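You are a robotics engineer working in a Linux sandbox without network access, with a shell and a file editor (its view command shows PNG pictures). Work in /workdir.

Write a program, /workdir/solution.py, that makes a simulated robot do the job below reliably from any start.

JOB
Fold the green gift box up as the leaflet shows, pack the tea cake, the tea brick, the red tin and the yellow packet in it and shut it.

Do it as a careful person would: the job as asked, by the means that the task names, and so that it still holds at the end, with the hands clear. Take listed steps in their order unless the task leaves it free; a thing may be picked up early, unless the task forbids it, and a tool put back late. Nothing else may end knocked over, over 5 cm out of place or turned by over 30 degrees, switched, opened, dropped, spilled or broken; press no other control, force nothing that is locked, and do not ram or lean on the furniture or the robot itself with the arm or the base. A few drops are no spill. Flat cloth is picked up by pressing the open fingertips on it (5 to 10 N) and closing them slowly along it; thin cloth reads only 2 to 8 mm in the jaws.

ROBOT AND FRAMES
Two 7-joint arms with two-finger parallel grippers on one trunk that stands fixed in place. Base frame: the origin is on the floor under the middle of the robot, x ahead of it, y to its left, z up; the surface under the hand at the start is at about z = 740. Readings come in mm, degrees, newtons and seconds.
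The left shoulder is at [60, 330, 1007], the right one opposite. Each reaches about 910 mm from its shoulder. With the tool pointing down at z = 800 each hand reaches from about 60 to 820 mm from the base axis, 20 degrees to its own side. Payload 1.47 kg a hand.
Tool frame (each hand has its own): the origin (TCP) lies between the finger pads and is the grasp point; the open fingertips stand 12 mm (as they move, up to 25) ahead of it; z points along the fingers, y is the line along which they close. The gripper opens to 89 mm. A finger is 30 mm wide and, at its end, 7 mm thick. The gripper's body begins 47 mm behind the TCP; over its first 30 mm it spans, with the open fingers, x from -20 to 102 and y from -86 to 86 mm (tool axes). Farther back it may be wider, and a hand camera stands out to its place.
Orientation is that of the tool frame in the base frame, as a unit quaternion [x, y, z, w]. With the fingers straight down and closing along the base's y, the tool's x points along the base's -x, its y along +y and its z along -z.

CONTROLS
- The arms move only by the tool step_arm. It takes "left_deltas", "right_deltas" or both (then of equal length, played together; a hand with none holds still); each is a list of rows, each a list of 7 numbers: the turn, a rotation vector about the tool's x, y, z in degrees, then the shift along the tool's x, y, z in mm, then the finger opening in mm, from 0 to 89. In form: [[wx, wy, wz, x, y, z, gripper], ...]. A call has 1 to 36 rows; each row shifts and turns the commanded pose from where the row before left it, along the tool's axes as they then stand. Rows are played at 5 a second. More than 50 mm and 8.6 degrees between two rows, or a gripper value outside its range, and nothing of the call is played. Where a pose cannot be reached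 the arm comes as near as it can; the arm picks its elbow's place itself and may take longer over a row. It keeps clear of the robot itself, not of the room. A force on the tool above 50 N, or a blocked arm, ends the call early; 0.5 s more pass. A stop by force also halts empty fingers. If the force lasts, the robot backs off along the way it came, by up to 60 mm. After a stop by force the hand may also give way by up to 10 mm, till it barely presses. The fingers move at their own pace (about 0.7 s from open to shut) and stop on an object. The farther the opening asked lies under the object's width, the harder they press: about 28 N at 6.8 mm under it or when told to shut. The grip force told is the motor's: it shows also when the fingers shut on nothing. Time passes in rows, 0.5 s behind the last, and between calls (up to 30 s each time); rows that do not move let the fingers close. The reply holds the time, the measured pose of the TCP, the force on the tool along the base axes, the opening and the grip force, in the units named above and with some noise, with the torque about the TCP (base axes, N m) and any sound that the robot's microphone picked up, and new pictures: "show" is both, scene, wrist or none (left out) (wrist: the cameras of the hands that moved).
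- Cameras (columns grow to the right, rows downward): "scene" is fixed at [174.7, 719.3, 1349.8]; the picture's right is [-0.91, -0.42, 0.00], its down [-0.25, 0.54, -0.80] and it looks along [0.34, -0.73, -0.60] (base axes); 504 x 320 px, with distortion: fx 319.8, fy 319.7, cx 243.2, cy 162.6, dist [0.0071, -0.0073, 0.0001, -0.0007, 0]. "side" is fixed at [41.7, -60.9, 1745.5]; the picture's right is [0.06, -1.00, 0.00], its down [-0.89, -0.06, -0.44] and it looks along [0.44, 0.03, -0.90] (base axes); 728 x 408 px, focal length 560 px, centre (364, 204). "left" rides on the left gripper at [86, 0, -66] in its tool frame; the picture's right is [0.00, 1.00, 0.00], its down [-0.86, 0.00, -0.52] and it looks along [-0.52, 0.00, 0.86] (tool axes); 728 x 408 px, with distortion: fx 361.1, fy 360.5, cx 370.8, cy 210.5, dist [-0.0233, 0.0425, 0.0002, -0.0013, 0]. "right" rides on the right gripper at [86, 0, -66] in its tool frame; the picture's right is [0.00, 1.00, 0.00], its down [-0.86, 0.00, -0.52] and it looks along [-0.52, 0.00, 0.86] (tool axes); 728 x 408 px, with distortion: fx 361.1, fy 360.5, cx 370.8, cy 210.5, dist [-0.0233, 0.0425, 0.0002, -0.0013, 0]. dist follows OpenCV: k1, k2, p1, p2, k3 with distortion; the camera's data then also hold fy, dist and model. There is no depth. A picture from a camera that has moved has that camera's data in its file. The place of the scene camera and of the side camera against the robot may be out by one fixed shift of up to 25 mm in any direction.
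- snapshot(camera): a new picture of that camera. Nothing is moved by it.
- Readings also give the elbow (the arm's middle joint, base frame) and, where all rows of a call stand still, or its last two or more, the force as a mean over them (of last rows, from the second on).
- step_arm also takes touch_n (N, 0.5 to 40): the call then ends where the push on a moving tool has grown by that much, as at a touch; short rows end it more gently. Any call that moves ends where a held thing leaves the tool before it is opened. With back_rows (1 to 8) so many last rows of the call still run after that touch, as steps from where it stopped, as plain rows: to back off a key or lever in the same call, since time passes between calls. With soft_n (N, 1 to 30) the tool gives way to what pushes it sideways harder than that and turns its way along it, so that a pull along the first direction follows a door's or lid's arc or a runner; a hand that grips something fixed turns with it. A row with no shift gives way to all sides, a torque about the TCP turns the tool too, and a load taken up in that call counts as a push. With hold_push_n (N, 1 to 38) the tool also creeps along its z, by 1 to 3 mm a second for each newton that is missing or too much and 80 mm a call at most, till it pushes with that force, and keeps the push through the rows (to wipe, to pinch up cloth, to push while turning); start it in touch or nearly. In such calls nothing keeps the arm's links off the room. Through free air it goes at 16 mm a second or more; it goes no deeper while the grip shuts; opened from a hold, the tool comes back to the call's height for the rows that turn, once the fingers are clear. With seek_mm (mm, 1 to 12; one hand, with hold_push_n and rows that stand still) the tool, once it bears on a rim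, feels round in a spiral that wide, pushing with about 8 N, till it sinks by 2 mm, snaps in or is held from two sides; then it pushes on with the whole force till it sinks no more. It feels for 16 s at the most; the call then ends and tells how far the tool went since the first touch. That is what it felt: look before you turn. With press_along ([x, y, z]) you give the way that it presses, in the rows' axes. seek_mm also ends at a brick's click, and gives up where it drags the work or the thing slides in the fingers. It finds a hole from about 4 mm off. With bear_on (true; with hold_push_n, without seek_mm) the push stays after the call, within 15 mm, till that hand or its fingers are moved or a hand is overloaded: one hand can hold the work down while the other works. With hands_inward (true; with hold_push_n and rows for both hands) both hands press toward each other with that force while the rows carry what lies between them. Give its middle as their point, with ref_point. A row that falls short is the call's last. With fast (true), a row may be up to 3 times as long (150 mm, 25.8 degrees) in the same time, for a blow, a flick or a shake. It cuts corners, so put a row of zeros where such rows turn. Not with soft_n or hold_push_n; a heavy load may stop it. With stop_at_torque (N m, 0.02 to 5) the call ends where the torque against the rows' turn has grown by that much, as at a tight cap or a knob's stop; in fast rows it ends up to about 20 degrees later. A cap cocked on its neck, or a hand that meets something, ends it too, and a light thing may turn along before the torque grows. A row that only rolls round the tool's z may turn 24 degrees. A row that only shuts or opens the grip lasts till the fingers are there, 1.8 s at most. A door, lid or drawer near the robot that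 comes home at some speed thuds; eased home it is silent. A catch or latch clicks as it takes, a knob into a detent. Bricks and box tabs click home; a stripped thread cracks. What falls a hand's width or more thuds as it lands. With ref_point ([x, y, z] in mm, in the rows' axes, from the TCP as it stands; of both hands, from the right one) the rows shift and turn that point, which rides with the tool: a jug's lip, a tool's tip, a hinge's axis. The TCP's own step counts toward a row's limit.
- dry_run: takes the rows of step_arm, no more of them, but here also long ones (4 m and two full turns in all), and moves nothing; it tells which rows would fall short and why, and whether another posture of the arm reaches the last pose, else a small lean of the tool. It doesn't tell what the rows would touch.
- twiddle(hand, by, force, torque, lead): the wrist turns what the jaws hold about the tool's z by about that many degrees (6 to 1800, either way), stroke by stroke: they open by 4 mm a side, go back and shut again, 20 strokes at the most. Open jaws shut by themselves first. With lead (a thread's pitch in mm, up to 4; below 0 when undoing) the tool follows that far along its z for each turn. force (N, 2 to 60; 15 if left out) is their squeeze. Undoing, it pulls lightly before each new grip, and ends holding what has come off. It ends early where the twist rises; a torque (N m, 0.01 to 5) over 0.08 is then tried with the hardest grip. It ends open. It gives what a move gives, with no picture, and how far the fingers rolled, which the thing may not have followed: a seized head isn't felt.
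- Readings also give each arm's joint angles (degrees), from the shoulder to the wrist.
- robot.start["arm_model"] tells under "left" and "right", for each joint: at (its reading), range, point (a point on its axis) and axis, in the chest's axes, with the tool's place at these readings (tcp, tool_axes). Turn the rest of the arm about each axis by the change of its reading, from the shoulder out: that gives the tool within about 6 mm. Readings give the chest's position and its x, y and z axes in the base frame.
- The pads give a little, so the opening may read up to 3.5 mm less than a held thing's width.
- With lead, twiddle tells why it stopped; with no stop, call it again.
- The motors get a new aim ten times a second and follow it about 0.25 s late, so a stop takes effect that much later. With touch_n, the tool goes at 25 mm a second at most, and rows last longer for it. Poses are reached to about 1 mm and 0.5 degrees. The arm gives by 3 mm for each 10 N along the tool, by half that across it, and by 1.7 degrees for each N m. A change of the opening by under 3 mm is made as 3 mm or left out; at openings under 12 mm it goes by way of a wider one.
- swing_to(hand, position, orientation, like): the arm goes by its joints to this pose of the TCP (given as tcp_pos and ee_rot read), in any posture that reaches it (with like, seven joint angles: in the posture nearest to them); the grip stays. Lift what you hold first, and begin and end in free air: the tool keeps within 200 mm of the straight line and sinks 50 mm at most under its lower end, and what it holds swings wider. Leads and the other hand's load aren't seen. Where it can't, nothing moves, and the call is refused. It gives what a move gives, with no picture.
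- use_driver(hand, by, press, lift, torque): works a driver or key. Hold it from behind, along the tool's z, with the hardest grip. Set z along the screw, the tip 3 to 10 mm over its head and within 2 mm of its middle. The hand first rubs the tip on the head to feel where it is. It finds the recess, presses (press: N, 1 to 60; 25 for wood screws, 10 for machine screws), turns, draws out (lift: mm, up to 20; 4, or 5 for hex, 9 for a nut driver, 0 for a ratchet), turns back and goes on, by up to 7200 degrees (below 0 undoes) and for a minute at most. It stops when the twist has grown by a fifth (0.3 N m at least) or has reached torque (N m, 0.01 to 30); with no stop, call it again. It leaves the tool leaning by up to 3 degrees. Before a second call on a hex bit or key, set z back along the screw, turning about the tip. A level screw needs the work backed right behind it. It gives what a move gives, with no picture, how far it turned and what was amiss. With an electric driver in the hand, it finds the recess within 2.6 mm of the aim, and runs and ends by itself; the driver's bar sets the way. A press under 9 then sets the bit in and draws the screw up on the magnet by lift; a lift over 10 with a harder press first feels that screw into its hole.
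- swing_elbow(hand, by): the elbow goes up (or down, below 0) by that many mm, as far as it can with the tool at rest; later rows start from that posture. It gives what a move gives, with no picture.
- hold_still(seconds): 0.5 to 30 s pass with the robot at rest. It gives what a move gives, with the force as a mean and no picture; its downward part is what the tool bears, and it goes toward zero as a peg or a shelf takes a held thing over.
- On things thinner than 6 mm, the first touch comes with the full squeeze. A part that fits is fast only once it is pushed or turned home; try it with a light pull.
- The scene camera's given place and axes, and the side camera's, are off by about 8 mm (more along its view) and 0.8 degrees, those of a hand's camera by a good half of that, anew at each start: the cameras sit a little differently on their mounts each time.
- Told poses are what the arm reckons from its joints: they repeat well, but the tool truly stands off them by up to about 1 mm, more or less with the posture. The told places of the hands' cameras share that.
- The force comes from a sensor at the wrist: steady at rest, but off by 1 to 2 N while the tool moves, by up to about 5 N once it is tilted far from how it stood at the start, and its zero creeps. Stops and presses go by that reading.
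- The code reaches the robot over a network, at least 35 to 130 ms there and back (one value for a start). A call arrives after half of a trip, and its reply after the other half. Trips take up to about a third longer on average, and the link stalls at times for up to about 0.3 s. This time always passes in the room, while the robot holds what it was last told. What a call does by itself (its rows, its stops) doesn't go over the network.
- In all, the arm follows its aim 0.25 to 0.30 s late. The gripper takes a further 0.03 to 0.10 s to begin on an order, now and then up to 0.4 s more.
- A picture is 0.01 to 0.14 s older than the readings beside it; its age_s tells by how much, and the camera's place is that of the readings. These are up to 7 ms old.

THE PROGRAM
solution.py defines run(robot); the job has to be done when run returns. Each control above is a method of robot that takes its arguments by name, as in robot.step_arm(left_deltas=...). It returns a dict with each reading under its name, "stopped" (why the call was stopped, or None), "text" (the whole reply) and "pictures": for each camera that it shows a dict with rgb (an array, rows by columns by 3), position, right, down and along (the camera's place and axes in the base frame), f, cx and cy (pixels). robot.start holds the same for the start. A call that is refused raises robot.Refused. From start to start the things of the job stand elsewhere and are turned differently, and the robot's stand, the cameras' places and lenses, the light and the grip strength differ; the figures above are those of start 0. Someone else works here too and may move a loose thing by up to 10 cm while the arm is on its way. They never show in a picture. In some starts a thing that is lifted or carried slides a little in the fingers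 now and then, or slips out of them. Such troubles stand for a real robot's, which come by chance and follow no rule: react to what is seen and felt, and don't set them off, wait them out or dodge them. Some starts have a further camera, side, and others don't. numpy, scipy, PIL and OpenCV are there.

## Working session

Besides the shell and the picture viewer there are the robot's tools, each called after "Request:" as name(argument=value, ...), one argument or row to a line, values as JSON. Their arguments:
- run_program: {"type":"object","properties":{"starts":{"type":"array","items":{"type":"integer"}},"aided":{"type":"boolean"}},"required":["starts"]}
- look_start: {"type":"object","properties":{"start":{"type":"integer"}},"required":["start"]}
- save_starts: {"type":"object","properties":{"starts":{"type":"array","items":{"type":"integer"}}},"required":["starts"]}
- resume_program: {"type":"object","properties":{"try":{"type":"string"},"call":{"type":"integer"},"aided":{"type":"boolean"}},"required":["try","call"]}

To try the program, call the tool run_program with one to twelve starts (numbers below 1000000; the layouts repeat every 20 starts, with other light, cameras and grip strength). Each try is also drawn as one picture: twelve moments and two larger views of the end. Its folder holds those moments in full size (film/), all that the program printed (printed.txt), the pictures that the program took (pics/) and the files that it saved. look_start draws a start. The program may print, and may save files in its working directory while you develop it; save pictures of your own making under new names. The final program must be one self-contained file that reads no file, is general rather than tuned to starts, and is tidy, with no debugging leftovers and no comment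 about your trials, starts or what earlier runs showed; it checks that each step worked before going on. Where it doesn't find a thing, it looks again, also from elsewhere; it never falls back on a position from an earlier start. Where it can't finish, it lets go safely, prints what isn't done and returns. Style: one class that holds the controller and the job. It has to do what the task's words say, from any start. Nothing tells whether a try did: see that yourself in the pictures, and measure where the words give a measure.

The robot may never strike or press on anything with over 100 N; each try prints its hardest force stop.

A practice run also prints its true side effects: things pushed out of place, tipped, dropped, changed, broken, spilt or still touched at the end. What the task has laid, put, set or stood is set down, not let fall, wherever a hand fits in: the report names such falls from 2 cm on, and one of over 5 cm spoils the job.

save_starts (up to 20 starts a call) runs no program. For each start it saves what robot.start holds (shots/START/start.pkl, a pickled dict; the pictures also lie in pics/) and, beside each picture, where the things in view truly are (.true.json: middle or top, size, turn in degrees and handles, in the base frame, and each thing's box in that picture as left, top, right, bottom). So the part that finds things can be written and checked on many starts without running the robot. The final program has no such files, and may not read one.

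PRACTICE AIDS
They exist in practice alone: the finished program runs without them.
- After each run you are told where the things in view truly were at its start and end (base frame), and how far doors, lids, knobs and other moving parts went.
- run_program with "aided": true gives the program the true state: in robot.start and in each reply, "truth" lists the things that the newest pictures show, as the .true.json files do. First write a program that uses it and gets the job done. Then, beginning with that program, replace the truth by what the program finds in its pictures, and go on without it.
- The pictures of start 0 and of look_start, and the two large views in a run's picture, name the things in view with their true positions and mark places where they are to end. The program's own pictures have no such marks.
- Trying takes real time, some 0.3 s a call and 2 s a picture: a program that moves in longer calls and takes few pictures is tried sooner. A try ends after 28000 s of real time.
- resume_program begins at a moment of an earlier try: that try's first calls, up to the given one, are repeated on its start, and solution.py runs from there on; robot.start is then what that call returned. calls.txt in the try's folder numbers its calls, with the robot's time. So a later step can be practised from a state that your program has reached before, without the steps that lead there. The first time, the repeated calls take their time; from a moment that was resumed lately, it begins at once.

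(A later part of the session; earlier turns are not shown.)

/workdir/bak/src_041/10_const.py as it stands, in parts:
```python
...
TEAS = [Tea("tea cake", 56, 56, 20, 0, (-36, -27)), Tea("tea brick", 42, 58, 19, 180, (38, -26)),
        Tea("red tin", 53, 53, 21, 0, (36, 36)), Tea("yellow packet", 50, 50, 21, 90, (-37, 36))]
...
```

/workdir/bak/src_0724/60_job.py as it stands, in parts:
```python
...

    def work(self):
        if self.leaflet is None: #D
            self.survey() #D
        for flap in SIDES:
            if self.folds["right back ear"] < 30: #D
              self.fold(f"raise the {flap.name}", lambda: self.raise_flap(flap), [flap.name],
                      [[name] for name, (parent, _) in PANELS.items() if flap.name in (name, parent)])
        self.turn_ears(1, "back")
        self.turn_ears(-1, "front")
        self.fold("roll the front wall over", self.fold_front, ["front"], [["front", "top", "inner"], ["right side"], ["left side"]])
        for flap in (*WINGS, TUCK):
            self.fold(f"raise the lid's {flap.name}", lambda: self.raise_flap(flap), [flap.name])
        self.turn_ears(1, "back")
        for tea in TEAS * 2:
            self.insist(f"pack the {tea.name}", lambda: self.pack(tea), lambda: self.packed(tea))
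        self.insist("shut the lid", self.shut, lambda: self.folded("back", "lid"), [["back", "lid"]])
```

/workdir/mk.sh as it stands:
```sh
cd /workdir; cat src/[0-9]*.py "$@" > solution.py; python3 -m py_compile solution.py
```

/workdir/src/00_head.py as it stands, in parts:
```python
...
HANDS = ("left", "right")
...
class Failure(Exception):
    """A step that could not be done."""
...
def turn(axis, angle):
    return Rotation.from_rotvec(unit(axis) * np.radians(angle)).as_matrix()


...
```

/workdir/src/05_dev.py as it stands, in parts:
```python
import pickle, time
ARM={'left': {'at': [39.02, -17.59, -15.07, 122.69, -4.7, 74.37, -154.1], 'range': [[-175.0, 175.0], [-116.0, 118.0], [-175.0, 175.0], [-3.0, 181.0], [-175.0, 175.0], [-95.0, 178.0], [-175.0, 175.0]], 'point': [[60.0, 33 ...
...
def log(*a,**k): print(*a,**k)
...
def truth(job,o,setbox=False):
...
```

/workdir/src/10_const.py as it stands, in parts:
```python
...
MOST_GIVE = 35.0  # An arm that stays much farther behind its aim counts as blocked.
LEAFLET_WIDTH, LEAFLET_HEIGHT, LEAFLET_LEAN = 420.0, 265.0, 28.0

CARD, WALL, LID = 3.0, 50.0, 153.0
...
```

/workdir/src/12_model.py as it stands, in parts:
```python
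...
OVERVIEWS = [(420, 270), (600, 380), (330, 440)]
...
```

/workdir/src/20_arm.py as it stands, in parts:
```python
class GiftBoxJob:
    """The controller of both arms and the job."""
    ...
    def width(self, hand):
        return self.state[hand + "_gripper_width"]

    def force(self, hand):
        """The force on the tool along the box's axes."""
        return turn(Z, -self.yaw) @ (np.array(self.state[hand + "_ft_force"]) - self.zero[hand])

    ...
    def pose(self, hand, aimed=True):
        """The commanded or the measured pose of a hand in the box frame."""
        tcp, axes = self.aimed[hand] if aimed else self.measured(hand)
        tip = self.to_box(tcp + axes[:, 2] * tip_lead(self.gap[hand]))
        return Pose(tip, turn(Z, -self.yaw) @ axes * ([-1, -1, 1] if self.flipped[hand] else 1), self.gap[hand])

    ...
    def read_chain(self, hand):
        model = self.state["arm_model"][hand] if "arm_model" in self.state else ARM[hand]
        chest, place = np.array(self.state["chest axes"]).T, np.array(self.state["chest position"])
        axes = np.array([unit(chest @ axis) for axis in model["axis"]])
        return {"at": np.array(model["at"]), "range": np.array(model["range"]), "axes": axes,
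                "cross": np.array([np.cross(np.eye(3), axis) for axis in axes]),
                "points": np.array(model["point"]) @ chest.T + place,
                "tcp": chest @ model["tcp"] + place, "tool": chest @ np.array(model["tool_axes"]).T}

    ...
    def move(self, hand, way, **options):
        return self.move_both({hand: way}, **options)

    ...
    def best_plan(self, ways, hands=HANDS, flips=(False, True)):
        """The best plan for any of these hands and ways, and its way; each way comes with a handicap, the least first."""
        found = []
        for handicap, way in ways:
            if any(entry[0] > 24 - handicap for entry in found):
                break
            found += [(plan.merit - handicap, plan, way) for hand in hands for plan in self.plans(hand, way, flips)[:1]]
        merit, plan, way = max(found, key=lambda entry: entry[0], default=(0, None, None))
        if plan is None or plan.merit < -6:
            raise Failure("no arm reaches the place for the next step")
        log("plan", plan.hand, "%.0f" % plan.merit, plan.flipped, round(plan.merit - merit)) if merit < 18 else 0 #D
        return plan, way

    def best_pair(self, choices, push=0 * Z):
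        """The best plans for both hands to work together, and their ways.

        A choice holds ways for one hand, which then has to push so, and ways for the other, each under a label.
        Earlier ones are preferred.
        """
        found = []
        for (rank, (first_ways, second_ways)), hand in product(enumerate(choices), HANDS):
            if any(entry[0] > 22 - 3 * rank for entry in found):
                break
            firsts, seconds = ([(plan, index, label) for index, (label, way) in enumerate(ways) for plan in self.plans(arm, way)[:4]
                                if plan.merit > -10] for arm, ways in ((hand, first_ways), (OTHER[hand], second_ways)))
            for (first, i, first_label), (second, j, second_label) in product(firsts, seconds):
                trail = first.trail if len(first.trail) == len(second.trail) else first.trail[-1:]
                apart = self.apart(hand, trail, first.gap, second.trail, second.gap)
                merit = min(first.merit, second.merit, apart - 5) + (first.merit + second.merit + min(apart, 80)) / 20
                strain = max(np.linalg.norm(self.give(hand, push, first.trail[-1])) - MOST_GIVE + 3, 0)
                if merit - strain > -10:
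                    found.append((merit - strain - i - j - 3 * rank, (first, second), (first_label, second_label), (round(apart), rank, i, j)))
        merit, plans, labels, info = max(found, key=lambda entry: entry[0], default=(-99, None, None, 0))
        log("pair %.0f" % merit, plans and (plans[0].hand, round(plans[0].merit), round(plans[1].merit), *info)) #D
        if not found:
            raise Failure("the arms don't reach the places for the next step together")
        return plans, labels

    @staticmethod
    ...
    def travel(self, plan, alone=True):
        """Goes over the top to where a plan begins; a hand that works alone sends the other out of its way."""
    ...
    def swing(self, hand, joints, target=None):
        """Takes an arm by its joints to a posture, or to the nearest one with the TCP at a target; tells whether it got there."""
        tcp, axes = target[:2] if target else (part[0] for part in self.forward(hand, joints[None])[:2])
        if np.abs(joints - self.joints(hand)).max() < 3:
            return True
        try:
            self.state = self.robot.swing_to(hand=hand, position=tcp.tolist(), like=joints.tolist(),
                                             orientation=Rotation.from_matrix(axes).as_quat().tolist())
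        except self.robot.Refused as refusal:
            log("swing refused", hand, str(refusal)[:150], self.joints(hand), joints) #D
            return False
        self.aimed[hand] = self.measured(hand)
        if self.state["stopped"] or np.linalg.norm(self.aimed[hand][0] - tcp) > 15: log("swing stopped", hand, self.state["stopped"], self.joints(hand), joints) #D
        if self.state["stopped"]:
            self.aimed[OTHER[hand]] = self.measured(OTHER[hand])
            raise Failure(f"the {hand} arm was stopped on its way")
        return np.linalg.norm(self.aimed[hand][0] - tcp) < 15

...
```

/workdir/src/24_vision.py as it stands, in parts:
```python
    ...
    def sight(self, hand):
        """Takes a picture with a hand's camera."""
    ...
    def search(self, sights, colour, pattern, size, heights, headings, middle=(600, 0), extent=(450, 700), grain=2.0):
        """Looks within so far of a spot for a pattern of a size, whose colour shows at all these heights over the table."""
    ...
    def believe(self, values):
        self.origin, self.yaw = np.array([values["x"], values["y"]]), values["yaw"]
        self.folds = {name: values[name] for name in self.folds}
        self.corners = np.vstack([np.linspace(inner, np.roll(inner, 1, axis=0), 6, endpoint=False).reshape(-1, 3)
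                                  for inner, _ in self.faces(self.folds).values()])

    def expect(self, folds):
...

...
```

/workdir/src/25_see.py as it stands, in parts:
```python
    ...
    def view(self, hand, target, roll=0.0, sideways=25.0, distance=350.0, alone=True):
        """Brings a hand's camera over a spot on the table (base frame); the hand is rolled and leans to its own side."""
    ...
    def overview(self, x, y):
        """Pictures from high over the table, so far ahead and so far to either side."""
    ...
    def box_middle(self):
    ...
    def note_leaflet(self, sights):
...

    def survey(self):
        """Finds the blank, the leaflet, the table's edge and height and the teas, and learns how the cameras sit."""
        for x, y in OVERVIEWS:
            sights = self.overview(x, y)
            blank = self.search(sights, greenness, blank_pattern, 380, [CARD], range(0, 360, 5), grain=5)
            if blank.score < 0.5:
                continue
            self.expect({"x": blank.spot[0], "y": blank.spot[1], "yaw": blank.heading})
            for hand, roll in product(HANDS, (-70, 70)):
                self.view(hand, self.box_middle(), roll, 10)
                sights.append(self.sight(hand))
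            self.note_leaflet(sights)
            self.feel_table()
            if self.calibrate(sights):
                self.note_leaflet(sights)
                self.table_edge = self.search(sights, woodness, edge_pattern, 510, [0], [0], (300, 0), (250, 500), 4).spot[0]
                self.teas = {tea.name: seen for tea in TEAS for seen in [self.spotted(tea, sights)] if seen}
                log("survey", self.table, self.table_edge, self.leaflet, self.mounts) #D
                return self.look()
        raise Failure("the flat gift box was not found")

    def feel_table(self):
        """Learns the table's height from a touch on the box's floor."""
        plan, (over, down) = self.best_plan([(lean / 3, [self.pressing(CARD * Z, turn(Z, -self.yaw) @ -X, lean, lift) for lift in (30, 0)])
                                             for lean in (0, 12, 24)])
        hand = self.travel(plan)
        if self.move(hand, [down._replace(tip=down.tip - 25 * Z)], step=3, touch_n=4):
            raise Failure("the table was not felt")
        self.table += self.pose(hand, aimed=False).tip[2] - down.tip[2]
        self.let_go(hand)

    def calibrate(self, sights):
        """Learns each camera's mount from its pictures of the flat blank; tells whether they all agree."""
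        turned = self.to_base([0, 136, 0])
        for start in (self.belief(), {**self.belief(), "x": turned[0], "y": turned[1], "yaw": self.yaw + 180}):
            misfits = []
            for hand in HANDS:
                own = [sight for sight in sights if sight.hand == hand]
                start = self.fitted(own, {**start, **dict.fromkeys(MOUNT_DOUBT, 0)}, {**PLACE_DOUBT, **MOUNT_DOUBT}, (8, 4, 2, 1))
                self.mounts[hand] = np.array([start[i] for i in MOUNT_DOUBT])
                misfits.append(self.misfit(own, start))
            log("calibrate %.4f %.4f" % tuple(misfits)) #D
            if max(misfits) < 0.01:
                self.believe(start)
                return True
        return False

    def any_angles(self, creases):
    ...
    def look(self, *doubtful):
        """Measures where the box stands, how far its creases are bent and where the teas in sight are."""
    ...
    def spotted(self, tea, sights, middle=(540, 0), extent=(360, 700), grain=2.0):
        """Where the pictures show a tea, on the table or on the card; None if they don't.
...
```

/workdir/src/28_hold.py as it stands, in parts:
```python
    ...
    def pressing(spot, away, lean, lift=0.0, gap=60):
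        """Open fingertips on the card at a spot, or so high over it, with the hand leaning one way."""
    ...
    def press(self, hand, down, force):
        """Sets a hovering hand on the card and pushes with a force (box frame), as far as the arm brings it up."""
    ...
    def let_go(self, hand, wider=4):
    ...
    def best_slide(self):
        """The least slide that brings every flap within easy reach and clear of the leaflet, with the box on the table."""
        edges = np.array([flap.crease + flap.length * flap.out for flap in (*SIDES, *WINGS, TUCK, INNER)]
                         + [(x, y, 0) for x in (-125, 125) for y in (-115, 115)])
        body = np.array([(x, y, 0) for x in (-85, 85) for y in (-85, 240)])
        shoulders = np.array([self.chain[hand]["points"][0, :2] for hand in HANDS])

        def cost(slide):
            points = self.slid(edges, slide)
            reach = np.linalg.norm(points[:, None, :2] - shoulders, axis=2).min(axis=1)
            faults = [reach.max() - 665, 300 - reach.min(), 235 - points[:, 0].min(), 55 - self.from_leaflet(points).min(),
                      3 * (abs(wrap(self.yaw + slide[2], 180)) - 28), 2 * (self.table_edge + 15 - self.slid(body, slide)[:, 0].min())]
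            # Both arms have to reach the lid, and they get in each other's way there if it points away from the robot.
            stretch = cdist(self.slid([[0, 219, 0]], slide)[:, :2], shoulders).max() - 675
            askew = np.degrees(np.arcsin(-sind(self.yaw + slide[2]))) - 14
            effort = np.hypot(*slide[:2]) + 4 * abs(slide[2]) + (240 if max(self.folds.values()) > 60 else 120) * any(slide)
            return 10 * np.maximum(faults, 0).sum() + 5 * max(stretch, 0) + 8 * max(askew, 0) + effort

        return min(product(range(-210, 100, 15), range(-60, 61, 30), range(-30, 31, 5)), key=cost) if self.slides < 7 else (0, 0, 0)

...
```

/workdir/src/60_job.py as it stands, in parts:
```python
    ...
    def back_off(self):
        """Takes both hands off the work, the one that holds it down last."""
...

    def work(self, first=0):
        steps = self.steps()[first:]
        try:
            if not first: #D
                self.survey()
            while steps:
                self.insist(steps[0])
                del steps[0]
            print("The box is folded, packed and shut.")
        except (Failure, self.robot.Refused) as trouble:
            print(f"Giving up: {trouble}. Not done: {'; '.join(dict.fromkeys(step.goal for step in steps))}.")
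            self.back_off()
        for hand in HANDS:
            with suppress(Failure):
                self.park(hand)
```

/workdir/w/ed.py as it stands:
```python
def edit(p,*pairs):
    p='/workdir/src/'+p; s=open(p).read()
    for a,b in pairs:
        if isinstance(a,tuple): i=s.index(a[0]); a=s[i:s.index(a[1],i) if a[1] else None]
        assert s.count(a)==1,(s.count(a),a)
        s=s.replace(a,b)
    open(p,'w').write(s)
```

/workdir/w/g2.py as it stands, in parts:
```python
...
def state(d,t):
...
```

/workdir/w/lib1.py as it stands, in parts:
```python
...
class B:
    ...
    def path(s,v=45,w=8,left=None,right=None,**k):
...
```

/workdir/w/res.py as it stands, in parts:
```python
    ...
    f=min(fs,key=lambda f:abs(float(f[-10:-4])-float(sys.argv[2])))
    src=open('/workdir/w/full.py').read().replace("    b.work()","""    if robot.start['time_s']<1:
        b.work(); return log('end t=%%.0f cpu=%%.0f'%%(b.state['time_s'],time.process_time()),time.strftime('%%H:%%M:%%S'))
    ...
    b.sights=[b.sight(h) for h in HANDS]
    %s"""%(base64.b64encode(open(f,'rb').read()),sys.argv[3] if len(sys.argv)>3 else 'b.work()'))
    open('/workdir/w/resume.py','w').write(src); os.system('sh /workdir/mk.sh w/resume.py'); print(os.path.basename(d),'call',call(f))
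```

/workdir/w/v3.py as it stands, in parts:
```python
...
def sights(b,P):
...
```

```bash
cd /workdir; cp -r src bak/src_1750; python3 - <<'E'
import sys; sys.path.insert(0,'/workdir/w')
from ed import edit
edit('28_hold.py',('range(-60, 61, 30)','range(-90, 91, 30)'))
edit('25_see.py',
(('''    def survey(self):''','''    def calibrate(self, sights):'''),'''    def survey(self):
        """Finds the blank and what stands around it; if that fails, it looks again from elsewhere."""
        for x, y in OVERVIEWS * 2:
            try:
                return self.take_stock(self.overview(x, y))
            except (Failure, self.robot.Refused) as trouble:
                print(f"Trouble while looking around: {trouble}.")
                self.back_off()
        raise Failure("the flat gift box was not found")

    def take_stock(self, sights):
        """Finds the blank, the leaflet, the table's edge and height and the teas, and learns how the cameras sit."""
        blank = self.search(sights, greenness, blank_pattern, 380, [CARD], range(0, 360, 5), grain=5)
        if blank.score < 0.5:
            raise Failure("the blank is not in sight")
        self.expect({"x": blank.spot[0], "y": blank.spot[1], "yaw": blank.heading})
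        for hand, roll in product(HANDS, (-70, 70)):
            self.view(hand, self.box_middle(), roll, 10)
            sights.append(self.sight(hand))
        self.note_leaflet(sights)
        self.feel_table()
        self.calibrate(sights)
        self.note_leaflet(sights)
        self.table_edge = self.search(sights, woodness, edge_pattern, 510, [0], [0], (300, 0), (250, 500), 4).spot[0]
        self.teas = {tea.name: seen for tea in TEAS for seen in [self.spotted(tea, sights)] if seen}
        log("survey", self.table, self.table_edge, self.leaflet, self.mounts) #D
        self.look()

    def feel_table(self):
        """Learns the table's height from a touch on the box's floor, and more exactly from a steady press there."""
        plan, (_, down) = self.best_plan([(lean / 3, [self.pressing(CARD * Z, turn(Z, -self.yaw) @ -X, lean, lift) for lift in (30, 0)])
                                          for lean in (0, 12, 24)])
        hand = self.travel(plan)
        if self.move(hand, [down._replace(tip=down.tip - 25 * Z)], step=3, touch_n=4):
            raise Failure("the table was not felt")
        self.table += self.pose(hand, aimed=False).tip[2] - down.tip[2]
        log("touch", self.table, self.force(hand), self.width(hand), self.state["stopped"]) #D
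        self.press(hand, down, -10 * Z)
        self.table += self.pose(hand, aimed=False).tip[2] - down.tip[2] + PAD_GIVE
        self.let_go(hand)

'''),
('''of the flat blank; tells whether they all agree."""''','''of the flat blank, which all have to agree."""'''),
('''                self.believe(start)
                return True
        return False
''','''                return self.believe(start)
        raise Failure("the pictures of the blank don't agree")
'''))
edit('10_const.py',('''LEAFLET_WIDTH, LEAFLET_HEIGHT''','''PAD_GIVE = 0.5  # How far the fingertips give under a light press.
LEAFLET_WIDTH, LEAFLET_HEIGHT'''))
edit('20_arm.py',
('''self.state["arm_model"][hand] if "arm_model" in self.state else ARM[hand]''','''self.state["arm_model"][hand]'''),
('''        merit, plan, way = max(found, key=lambda entry: entry[0], default=(0, None, None))''','''        _, plan, way = max(found, key=lambda entry: entry[0], default=(0, None, None))'''),
('''plan.flipped, round(plan.merit - merit)) if merit < 18 else 0 #D''','''plan.flipped, round(plan.merit - _)) if _ < 18 else 0 #D'''),
('''(first, second), (first_label, second_label), (round(apart), rank, i, j)))
        merit, plans, labels, info = max(found, key=lambda entry: entry[0], default=(-99, None, None, 0))
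        log("pair %.0f" % merit, plans and (plans[0].hand, round(plans[0].merit), round(plans[1].merit), *info)) #D
        if not found:
            raise Failure("the arms don't reach the places for the next step together")
        return plans, labels
''','''(first, second), (first_label, second_label)))
                    INFO[found[-1][0]] = (first.hand, round(first.merit), round(second.merit), round(apart), rank, i, j) #D
        log("pair %.0f" % (m := max([e[0] for e in found], default=-99)), INFO.get(m)) #D
        if not found:
            raise Failure("the arms don't reach the places for the next step together")
        return max(found, key=lambda entry: entry[0])[1:]
'''),
('''except self.robot.Refused as refusal:
            log("swing refused", hand, str(refusal)[:150]''','''except self.robot.Refused:
            log("swing refused", hand, str(sys.exc_info()[1])[:150]'''))
edit('60_job.py',('''    def work(self, first=0):
        steps = self.steps()[first:]
        try:
            if not first: #D
                self.survey()
''','''    def work(self):
        steps = self.steps()
        try:
            self.survey()
'''))
edit('05_dev.py',('import pickle, time','import pickle, time, sys\nINFO={}'))
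E
cat > w/full.py <<'E'

class Tap:
    def __init__(s,r): s.r=r; s.job=None; s.start={'arm_model':ARM,**r.start}
    def __getattr__(s,n): return getattr(s.r,n)
    def snapshot(s,camera):
        o=s.r.snapshot(camera=camera); truth(s.job,o); return o
def work_from(b,k):
    b.survey=lambda:0; b.steps=lambda:GiftBoxJob.steps(b)[k:]; b.work()
def run(robot):
    global DEEP
    DEEP='truth' in robot.start
    t=Tap(robot); b=t.job=GiftBoxJob(t); truth(b,robot.start); log('wall',time.strftime('%H:%M:%S'))
    b.work()
    log('end t=%.0f cpu=%.0f'%(b.state['time_s'],time.process_time()),time.strftime('%H:%M:%S'))
E
sed -i 's/open(.\/workdir\/w\/full.py.).read().replace("    b.work()",/open("\/workdir\/w\/full.py").read().replace("\\n    b.work()\\n","\\n"+/' w/res.py; sed -i "s/sys.argv\[3\] if len(sys.argv)>3 else 'b.work()'))/(sys.argv[3] if len(sys.argv)>3 else 'b.work()')+'\\\\n'))/" w/res.py; tail -12 w/res.py | cut -c1-200
cat > final.sh <<'E'
cd /workdir; { cat $(ls src/[0-9]*.py | grep -v dev) | grep -v '#D$'; printf '\n\ndef run(robot):\n    GiftBoxJob(robot).work()\n'; } > ${1:-solution.py}; python3 -m py_compile ${1:-solution.py}
E
sh final.sh w/final.py; python3 -m pyflakes w/final.py; wc w/final.py; grep -n "log(\|\.rep(\|INFO\|time\.\|#D" w/final.py; grep -n "arm_model" w/fake.py w/ld.py | cut -c1-200
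```

```text
else:
    f=min(fs,key=lambda f:abs(float(f[-10:-4])-float(sys.argv[2])))
    src=open("/workdir/w/full.py").read().replace("\n    b.work()\n","\n"+"""    if robot.start['time_s']<1:
        b.work(); return log('end t=%%.0f cpu=%%.0f'%%(b.state['time_s'],time.process_time()),time.strftime('%%H:%%M:%%S'))
    import base64
    d=pickle.loads(base64.b64decode(%r))
    for k in ('table','table_edge','mounts','tints','set_down'): setattr(b,k,d[k])
    b.turned=d.get('turned',{k for k,v in d['belief'].items() if k.endswith('ear') and v>60}); b.locked=d.get('locked',dict(LOCKED) if d['belief']['front']>80 else {}); d['belief'].update(b.locked)
    b.believe(d['belief']); b.leaflet=Match(*d['leaflet']); b.teas={k:Match(*v) for k,v in d['teas'].items()}
    b.sights=[b.sight(h) for h in HANDS]
    %s"""%(base64.b64encode(open(f,'rb').read()),(sys.argv[3] if len(sys.argv)>3 else 'b.work()')+'\n'))
    open('/workdir/w/resume.py','w').write(src); os.system('sh /workdir/mk.sh w/resume.py'); print(os.path.basename(d),'call',call(f))
 1597 11835 93598 w/final.py
python3.13: No module named pyflakes
```

```bash
cd /workdir; python3 - <<'E'
import sys; sys.path.insert(0,'/workdir/w')
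from ed import edit
edit('25_see.py',('''        self.table += self.pose(hand, aimed=False).tip[2] - down.tip[2]
        log("touch", self.table, self.force(hand), self.width(hand), self.state["stopped"]) #D
        self.press(hand, down, -10 * Z)
''','''        log("touch", self.table + self.pose(hand, aimed=False).tip[2] - down.tip[2], self.force(hand), self.width(hand), self.state["stopped"]) #D
        self.press(hand, self.pose(hand, aimed=False), -10 * Z)
'''))
E
cat > w/lint.py <<'E'
import ast,sys,re,collections,builtins
src=open(sys.argv[1]).read(); T=ast.parse(src)
loads=collections.Counter(n.id for n in ast.walk(T) if isinstance(n,ast.Name) and isinstance(n.ctx,ast.Load))
attrs=collections.Counter(n.attr for n in ast.walk(T) if isinstance(n,ast.Attribute) and isinstance(n.ctx,ast.Load))
defined=set(dir(builtins))
for n in ast.walk(T):
    if isinstance(n,(ast.Import,ast.ImportFrom)):
        for a in n.names:
            defined.add(a.asname or a.name)
            if not loads[a.asname or a.name]: print('unused import',a.name)
    elif isinstance(n,(ast.FunctionDef,ast.ClassDef)):
        defined.add(n.name)
        if not loads[n.name] and not attrs[n.name] and n.name not in('run','__init__'): print('unused def',n.name)
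    elif isinstance(n,ast.Name) and isinstance(n.ctx,ast.Store): defined.add(n.id)
    elif isinstance(n,ast.arg): defined.add(n.arg)
    elif isinstance(n,ast.ExceptHandler) and n.name: defined.add(n.name)
    elif isinstance(n,ast.Attribute) and isinstance(n.ctx,ast.Store) and not attrs[n.attr]: print('unused attr',n.attr)
for k in loads:
    if k not in defined: print('undefined',k)
for n in T.body:
    if isinstance(n,ast.Assign):
        for m in ast.walk(n):
            if isinstance(m,ast.Name) and isinstance(m.ctx,ast.Store) and not loads[m.id]: print('unused global',m.id)
for f in ast.walk(T):
    if isinstance(f,ast.FunctionDef):
        L={n.id for n in ast.walk(f) if isinstance(n,ast.Name) and isinstance(n.ctx,ast.Load)}
        S={n.id for n in ast.walk(f) if isinstance(n,ast.Name) and isinstance(n.ctx,ast.Store)}|{a.arg for a in f.args.args}
        for v in S-L-{'_'}: print('unused local',f.name,v)
meths={n.name for n in ast.walk(T) if isinstance(n,ast.FunctionDef)}|{n.attr for n in ast.walk(T) if isinstance(n,ast.Attribute) and isinstance(n.ctx,ast.Store)}
for n in ast.walk(T):
    if isinstance(n,ast.Attribute) and isinstance(n.value,ast.Name) and n.value.id=='self' and n.attr not in meths: print('no such attr',n.attr)
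print('longest line',max(map(len,src.split('\n'))),'lines',src.count('\n'))
E
sh final.sh w/final.py; python3 w/lint.py w/final.py; sh mk.sh w/full.py; grep -n "start" w/fake.py w/ld.py | cut -c1-220
```

```text
longest line 166 lines 1596
w/fake.py:5:    def __init__(s,S,start):
w/fake.py:6:        s.S=S; s.start=pickle.load(open(f'/workdir/shots/{start}/start.pkl','rb'))
w/fake.py:7:        s.start['truth']=json.load(open(f'/workdir/shots/{start}/pics/000_side.true.json'))['things']
w/fake.py:11:        o=dict(s.start); o['text']=s.text; o['stopped']=None; o['time_s']=s.t
w/ld.py:6:    def __init__(s,st): s.start=pickle.load(open(f'/workdir/shots/{st%20}/start.pkl','rb'))
w/ld.py:9:    d=glob.glob(f'/workdir/runs/{run}*')[0]; st=int(d.split('start')[1]); b=S.GiftBoxJob(R(st)); b.dir=d
```

Request:
run_program(
  starts=[140,141,144,147,148,151,153,154,155,156,157,158],
  aided=false,
)

```text
start 140: the program ran to its end; ended at 1163 s after 490 calls; force stops 0; side effects: none; picture: runs/079_start140/film.png
truly, at the start (base frame, mm): green gift box middle [443.0, 84.0, 741.0], turned -177.0 degrees; tea cake middle [552.0, 333.0, 750.0], turned -88.0 degrees; green gift box inside top [444.0, 83.0, 743.0], turned -177.0 degrees; tea brick middle [517.0, -395.0, 749.0], turned 95.0 degrees; red tin middle [378.0, 382.0, 750.0], turned 154.0 degrees; yellow packet middle [354.0, -461.0, 750.0], turned 141.0 degrees; green gift box left lid wing middle [554.0, -119.0, 741.0], turned to 0.0 degrees (shut 90.0, open 0.0); green gift box lid flap middle [458.0, -216.0, 741.0], turned to 0.0 degrees (shut 90.0, open 0.0); green gift box front wall middle [438.0, 189.0, 741.0], turned to -0.0 degrees (shut 90.0, open 0.0); green gift box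 lid middle [453.0, -121.0, 741.0], turned to 0.0 degrees (shut 90.0, open 0.0); green gift box wall top middle [437.0, 216.0, 741.0], turned to -0.0 degrees (shut 90.0, open 0.0); green gift box inner wall middle [436.0, 243.0, 741.0], turned to 0.0 degrees (shut 90.0, open 0.0); green gift box right front ear middle [328.0, 186.0, 741.0], turned to -0.0 degrees (shut 90.0, open 0.0); green gift box left back ear middle [558.0, -15.0, 741.0], turned to 0.0 degrees (shut 90.0, open 0.0); green gift box left front ear middle [548.0, 197.0, 741.0], turned to -0.0 degrees (shut 90.0, open 0.0); green gift box right side middle [333.0, 79.0, 741.0], turned to 0.0 degrees (shut 90.0, open 0.0)
truly, at the end (base frame, mm): green gift box middle [451.0, 81.0, 741.0], turned 172.0 degrees; green gift box inside top [451.0, 79.0, 743.0], turned 172.0 degrees; tea brick middle [421.0, 120.0, 752.0], turned 82.0 degrees; red tin middle [481.0, 41.0, 753.0], turned -33.0 degrees; yellow packet middle [410.0, 52.0, 753.0], turned 82.0 degrees; green gift box wall top middle [462.0, 159.0, 789.0], turned to 87.9 degrees (shut 90.0, open 0.0); green gift box right front ear middle [405.0, 166.0, 765.0], turned to 89.6 degrees (shut 90.0, open 0.0); green gift box front wall middle [462.0, 162.0, 765.0], turned to 89.4 degrees (shut 90.0, open 0.0); green gift box inner wall middle [461.0, 155.0, 766.0], turned to 91.2 degrees (shut 90.0, open 0.0); green gift box lid flap middle [461.0, 152.0, 763.0], turned to 88.4 degrees (shut 90.0, open 0.0); green gift box left front ear middle [519.0, 151.0, 765.0], turned to 89.6 degrees (shut 90.0, open 0.0); green gift box lid middle [450.0, 76.0, 785.0], turned to 91.9 degrees (shut 90.0, open 0.0); green gift box right side middle [365.0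, 93.0, 765.0], turned to 89.6 degrees (shut 90.0, open 0.0); green gift box right lid wing middle [369.0, 90.0, 767.0], turned to 87.7 degrees (shut 90.0, open 0.0); green gift box left lid wing middle [533.0, 67.0, 767.0], turned to 87.7 degrees (shut 90.0, open 0.0); green gift box left side middle [537.0, 69.0, 765.0], turned to 89.5 degrees (shut 90.0, open 0.0)
truly, parts that move: green gift box left lid wing turns from 90 (shut) to 0 (open) degrees: 0 at the start, 0 to 144.3 on the way, 87.7 at the end; green gift box lid flap turns from 90 (shut) to 0 (open) degrees: 0 at the start, 0 to 138.4 on the way, 88.4 at the end; green gift box front wall turns from 90 (shut) to 0 (open) degrees: -0 at the start, -0.1 to 90.6 on the way, 89.4 at the end; green gift box lid turns from 90 (shut) to 0 (open) degrees: 0 at the start, -0.9 to 91.9 on the way, 91.9 at the end; green gift box wall top turns from 90 (shut) to 0 (open) degrees: -0 at the start, -0.2 to 97.9 on the way, 87.9 at the end; green gift box inner wall turns from 90 (shut) to 0 (open) degrees: 0 at the start, 0 to 106.9 on the way, 91.2 at the end; green gift box right front ear turns from 90 (shut) to 0 (open) degrees: -0 at the start, -52.3 to 152 on the way, 89.6 at the end; green gift box left back ear turns from 90 (shut) to 0 (open) degrees: 0 at the start, -46.7 to 155.7 on the way, 91 at the end
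  look mis 0.004 vs truth -0.2 0.2 0.0 vs last -0.2 0.2 0.0 front=90 top=87 inner=93 tuck=79 rs=90 ls=90 rfe=90 lfe=90 rbe=92 lbe=89 rw=84 lw=85
== pack the red tin t=901 cpu=150
  grip l [ 111.  -282.4    2.7] F[0.1 0.3 0.2] g52.5
  down l [-35.2  37.6   4. ] F[-0.3 -0.1  0.3] g52.5
  look mis 0.004 vs truth -0.1 -0.1 0.0 vs last -0.1 -0.1 0.0 front=90 top=87 inner=93 tuck=79 rs=90 ls=90 rfe=90 lfe=90 rbe=92 lbe=89 rw=84 lw=85
== pack the yellow packet t=939 cpu=155
  grip r [ 16.  556.4   3.3] F[-0.2  0.1 -0.8] g49.6
  down r [35.9 38.3  4. ] F[-0.1  0.2  0. ] g49.6
  look mis 0.003 vs truth 0.1 0.1 -0.0 vs last 0.1 0.1 -0.0 front=90 top=87 inner=93 tuck=79 rs=90 ls=90 rfe=90 lfe=90 rbe=92 lbe=89 rw=84 lw=85
== lift the lid t=980 cpu=160
pair 27 ('left', 22, 22, 106, 0, 0, 1)
  hover mis 0.001 vs truth -0.5 -0.9 -0.4 vs last -0.5 -0.9 -0.4
  press l [  2.1 -82.   46.4] F[ 1.2 -3.4 20.1] g37.4
  hover mis 0.007 vs truth -0.9 0.7 -0.1 vs last -0.9 0.7 -0.1
  pinch r [-83.5 213.6  19.6] F[ 1.2 -1.2  0.2] g3.0 l [  2.  -81.6  46.3] F[ 0.9 -2.9 20. ] g37.4
  lift r [-84.6 134.5 125. ] F[-0.3  2.1 -1.4] g3.3 l [  1.9 -82.4  46. ] F[-1.  -2.5 17.9] g37.4
  look mis 0.004 vs truth 1.0 -2.3 0.6 vs last 1.0 -2.3 0.6 front=90 top=87 inner=93 back=18 lid=4 tuck=79 rs=90 ls=90 rfe=90 lfe=90 rbe=94 lbe=90 rw=84 lw=85
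== shut the lid t=1032 cpu=169
pair 28 ('left', 22, 24, 62, 0, 0, 0)
  hover mis 0.001 vs truth -0.6 -0.5 -0.3 vs last -0.6 -0.5 -0.3
  press l [  1.4 -81.8  46.9] F[ 0.7 -2.2 18.2] g37.7
  hover mis 0.008 vs truth 3.2 -0.1 -0.3 vs last 3.2 -0.1 -0.3
  spread r [-58.5  35.7  35.7] F[-0.3 -0.1  0. ] g0.0
  look mis 0.003 vs truth 0.2 -1.3 -0.2 vs last 0.2 -1.3 -0.2 front=90 top=87 inner=93 back=17 lid=4 tuck=79 rs=90 ls=90 rfe=90 lfe=90 rbe=93 lbe=90 rw=84 lw=84
pair 28 ('left', 22, 22, 67, 0, 0, 0)
  hover mis 0.002 vs truth -0.7 -0.1 -0.4 vs last -0.7 -0.1 -0.4
  press l [  3.3 -82.8  46.6] F[ 2.7 -2.8 20.9] g36.3
  hover mis 0.019 vs truth 2.7 5.6 -1.3 vs last 2.7 5.6 -1.3
  shift 7.9
  push r [ -0.8 -10.1  95.8] F[-0.7  0.9  1. ] g35.5
  tuck r [ -1.1 -20.1  73.2] F[0.6 2.  2.5] g35.9 l [  3.  -83.1  47.6] F[ 2.4 -4.9 20.6] g36.6
  press r [ -1.6 -22.7  52.7] F[0.5 0.5 2.9] g35.9
  free r [ -1.  -22.7  90.8] F[0.  0.  0.1] g35.5
  look mis 0.007 vs truth 1.5 -1.0 -0.2 vs last 1.5 -1.0 -0.2 front=90 top=87 inner=93 back=89 lid=109 tuck=88 rs=90 ls=90 rfe=90 lfe=90 rbe=92 lbe=91 rw=86 lw=88
The box is folded, packed and shut.
end t=1163 cpu=183 18:17:19

start 141: the program ran to its end; ended at 1243 s after 515 calls; force stops 1, the hardest at 50 N; side effects: none; picture: runs/079_start141/film.png
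truly, at the start (base frame, mm): green gift box middle [548.0, 58.0, 741.0], turned 164.0 degrees; tea cake middle [720.0, 302.0, 750.0], turned 33.0 degrees; green gift box inside top [548.0, 57.0, 743.0], turned 164.0 degrees; tea brick middle [694.0, -191.0, 749.0], turned 78.0 degrees; red tin middle [496.0, 517.0, 750.0], turned 180.0 degrees; yellow packet middle [651.0, -279.0, 750.0], turned 97.0 degrees; green gift box lid middle [493.0, -139.0, 741.0], turned to 0.0 degrees (shut 90.0, open 0.0); green gift box right lid wing middle [396.0, -116.0, 741.0], turned to 0.0 degrees (shut 90.0, open 0.0); green gift box back wall middle [520.0, -43.0, 741.0], turned to -0.0 degrees (shut 90.0, open 0.0); green gift box right back ear middle [414.0, -13.0, 741.0], turned to 0.0 degrees (shut 90.0, open 0.0); green gift box lid flap middle [468.0, -231.0, 741.0], turned to 0.0 degrees (shut 90.0, open 0.0); green gift box left lid wing middle [589.0, -169.0, 741.0], turned to 0.0 degrees (shut 90.0, open 0.0); green gift box left back ear middle [626.0, -72.0, 741.0], turned to 0.0 degrees (shut 90.0, open 0.0); green gift box right side middle [442.0, 88.0, 741.0], turned to 0.0 degrees (shut 90.0, open 0.0); green gift box right front ear middle [471.0, 191.0, 741.0], turned to -0.0 degrees (shut 90.0, open 0.0); green gift box left side middle [654.0, 29.0, 741.0], turned to 0.0 degrees (shut 90.0, open 0.0)
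truly, at the end (base frame, mm): green gift box middle [531.0, 57.0, 741.0], turned 166.0 degrees; tea cake middle [573.0, 81.0, 753.0], turned 19.0 degrees; green gift box inside top [531.0, 55.0, 743.0], turned 166.0 degrees; tea brick middle [502.0, 100.0, 752.0], turned 76.0 degrees; red tin middle [556.0, 13.0, 753.0], turned 166.0 degrees; yellow packet middle [487.0, 31.0, 753.0], turned 80.0 degrees; green gift box right front ear middle [495.0, 147.0, 765.0], turned to 89.6 degrees (shut 90.0, open 0.0); green gift box wall top middle [551.0, 133.0, 789.0], turned to 88.5 degrees (shut 90.0, open 0.0); green gift box front wall middle [552.0, 136.0, 765.0], turned to 89.4 degrees (shut 90.0, open 0.0); green gift box inner wall middle [550.0, 129.0, 766.0], turned to 90.7 degrees (shut 90.0, open 0.0); green gift box lid flap middle [549.0, 126.0, 763.0], turned to 88.3 degrees (shut 90.0, open 0.0); green gift box right side middle [447.0, 78.0, 765.0], turned to 89.5 degrees (shut 90.0, open 0.0); green gift box right lid wing middle [451.0, 75.0, 767.0], turned to 87.7 degrees (shut 90.0, open 0.0); green gift box left front ear middle [606.0, 119.0, 765.0], turned to 89.6 degrees (shut 90.0, open 0.0); green gift box lid middle [530.0, 52.0, 785.0], turned to 92.0 degrees (shut 90.0, open 0.0)
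truly, parts that move: green gift box lid turns from 90 (shut) to 0 (open) degrees: 0 at the start, -1 to 92 on the way, 92 at the end; green gift box right lid wing turns from 90 (shut) to 0 (open) degrees: 0 at the start, 0 to 143.8 on the way, 87.7 at the end; green gift box back wall turns from 90 (shut) to 0 (open) degrees: -0 at the start, -0.5 to 90.6 on the way, 90.5 at the end; green gift box right back ear turns from 90 (shut) to 0 (open) degrees: 0 at the start, -45.1 to 157.2 on the way, 91.4 at the end; green gift box lid flap turns from 90 (shut) to 0 (open) degrees: 0 at the start, 0 to 140 on the way, 88.3 at the end; green gift box left lid wing turns from 90 (shut) to 0 (open) degrees: 0 at the start, 0 to 146.6 on the way, 87.7 at the end; green gift box left back ear turns from 90 (shut) to 0 (open) degrees: 0 at the start, -41.9 to 154.7 on the way, 90 at the end; green gift box right side turns from 90 (shut) to 0 (open) degrees: 0 at the start, 0 to 150.8 on the way, 89.5 at the end
ok mis 0.002 vs truth -0.0 0.1 0.0 vs last -0.0 0.1 0.0 front=90 top=87 inner=93 tuck=80 rs=90 ls=90 rfe=90 lfe=90 rbe=91 lbe=89 rw=84 lw=87
== pack the red tin t=983 cpu=171
  grip l [ 149.5 -433.3    3.6] F[-0.1  0.3 -0.4] g52.4
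  down l [-36.   37.    4.6] F[ 0.2  0.1 -0.2] g52.4
  look mis 0.002 vs truth 0.1 0.1 -0.1 vs last 0.1 0.1 -0.1 front=90 top=87 inner=93 tuck=80 rs=90 ls=90 rfe=90 lfe=90 rbe=91 lbe=89 rw=84 lw=87
== pack the yellow packet t=1017 cpu=175
  grip r [-205.4  296.4    3.1] F[-0.   0.5 -0.1] g52.0
  down r [35.6 37.5  4.2] F[0.5 1.  2.6] g52.0
  look mis 0.003 vs truth 0.1 0.1 -0.0 vs last 0.1 0.1 -0.0 front=90 top=87 inner=93 tuck=80 rs=90 ls=90 rfe=90 lfe=90 rbe=91 lbe=89 rw=84 lw=87
== lift the lid t=1058 cpu=181
pair 28 ('left', 22, 22, 106, 0, 0, 1)
  hover mis 0.001 vs truth -0.2 -1.4 -0.2 vs last -0.2 -1.4 -0.2
  press l [  1.2 -82.8  47.7] F[ 1.3 -2.8 16.7] g36.7
  hover mis 0.007 vs truth -2.9 -1.2 -0.1 vs last -2.9 -1.2 -0.1
  pinch r [-83.4 213.5  19.7] F[ 1.1 -0.1 -0.5] g2.7 l [  1.  -82.6  47.6] F[ 1.  -2.2 16.9] g36.7
  lift r [-84.7 134.  125.4] F[-0.2  3.1 -1.1] g2.7 l [  0.7 -83.8  47.6] F[ 0.7 -2.5 16.9] g36.7
  look mis 0.002 vs truth 0.9 -1.6 0.4 vs last 0.9 -1.6 0.4 front=90 top=87 inner=93 back=18 lid=2 tuck=81 rs=90 ls=90 rfe=90 lfe=90 rbe=92 lbe=89 rw=84 lw=85
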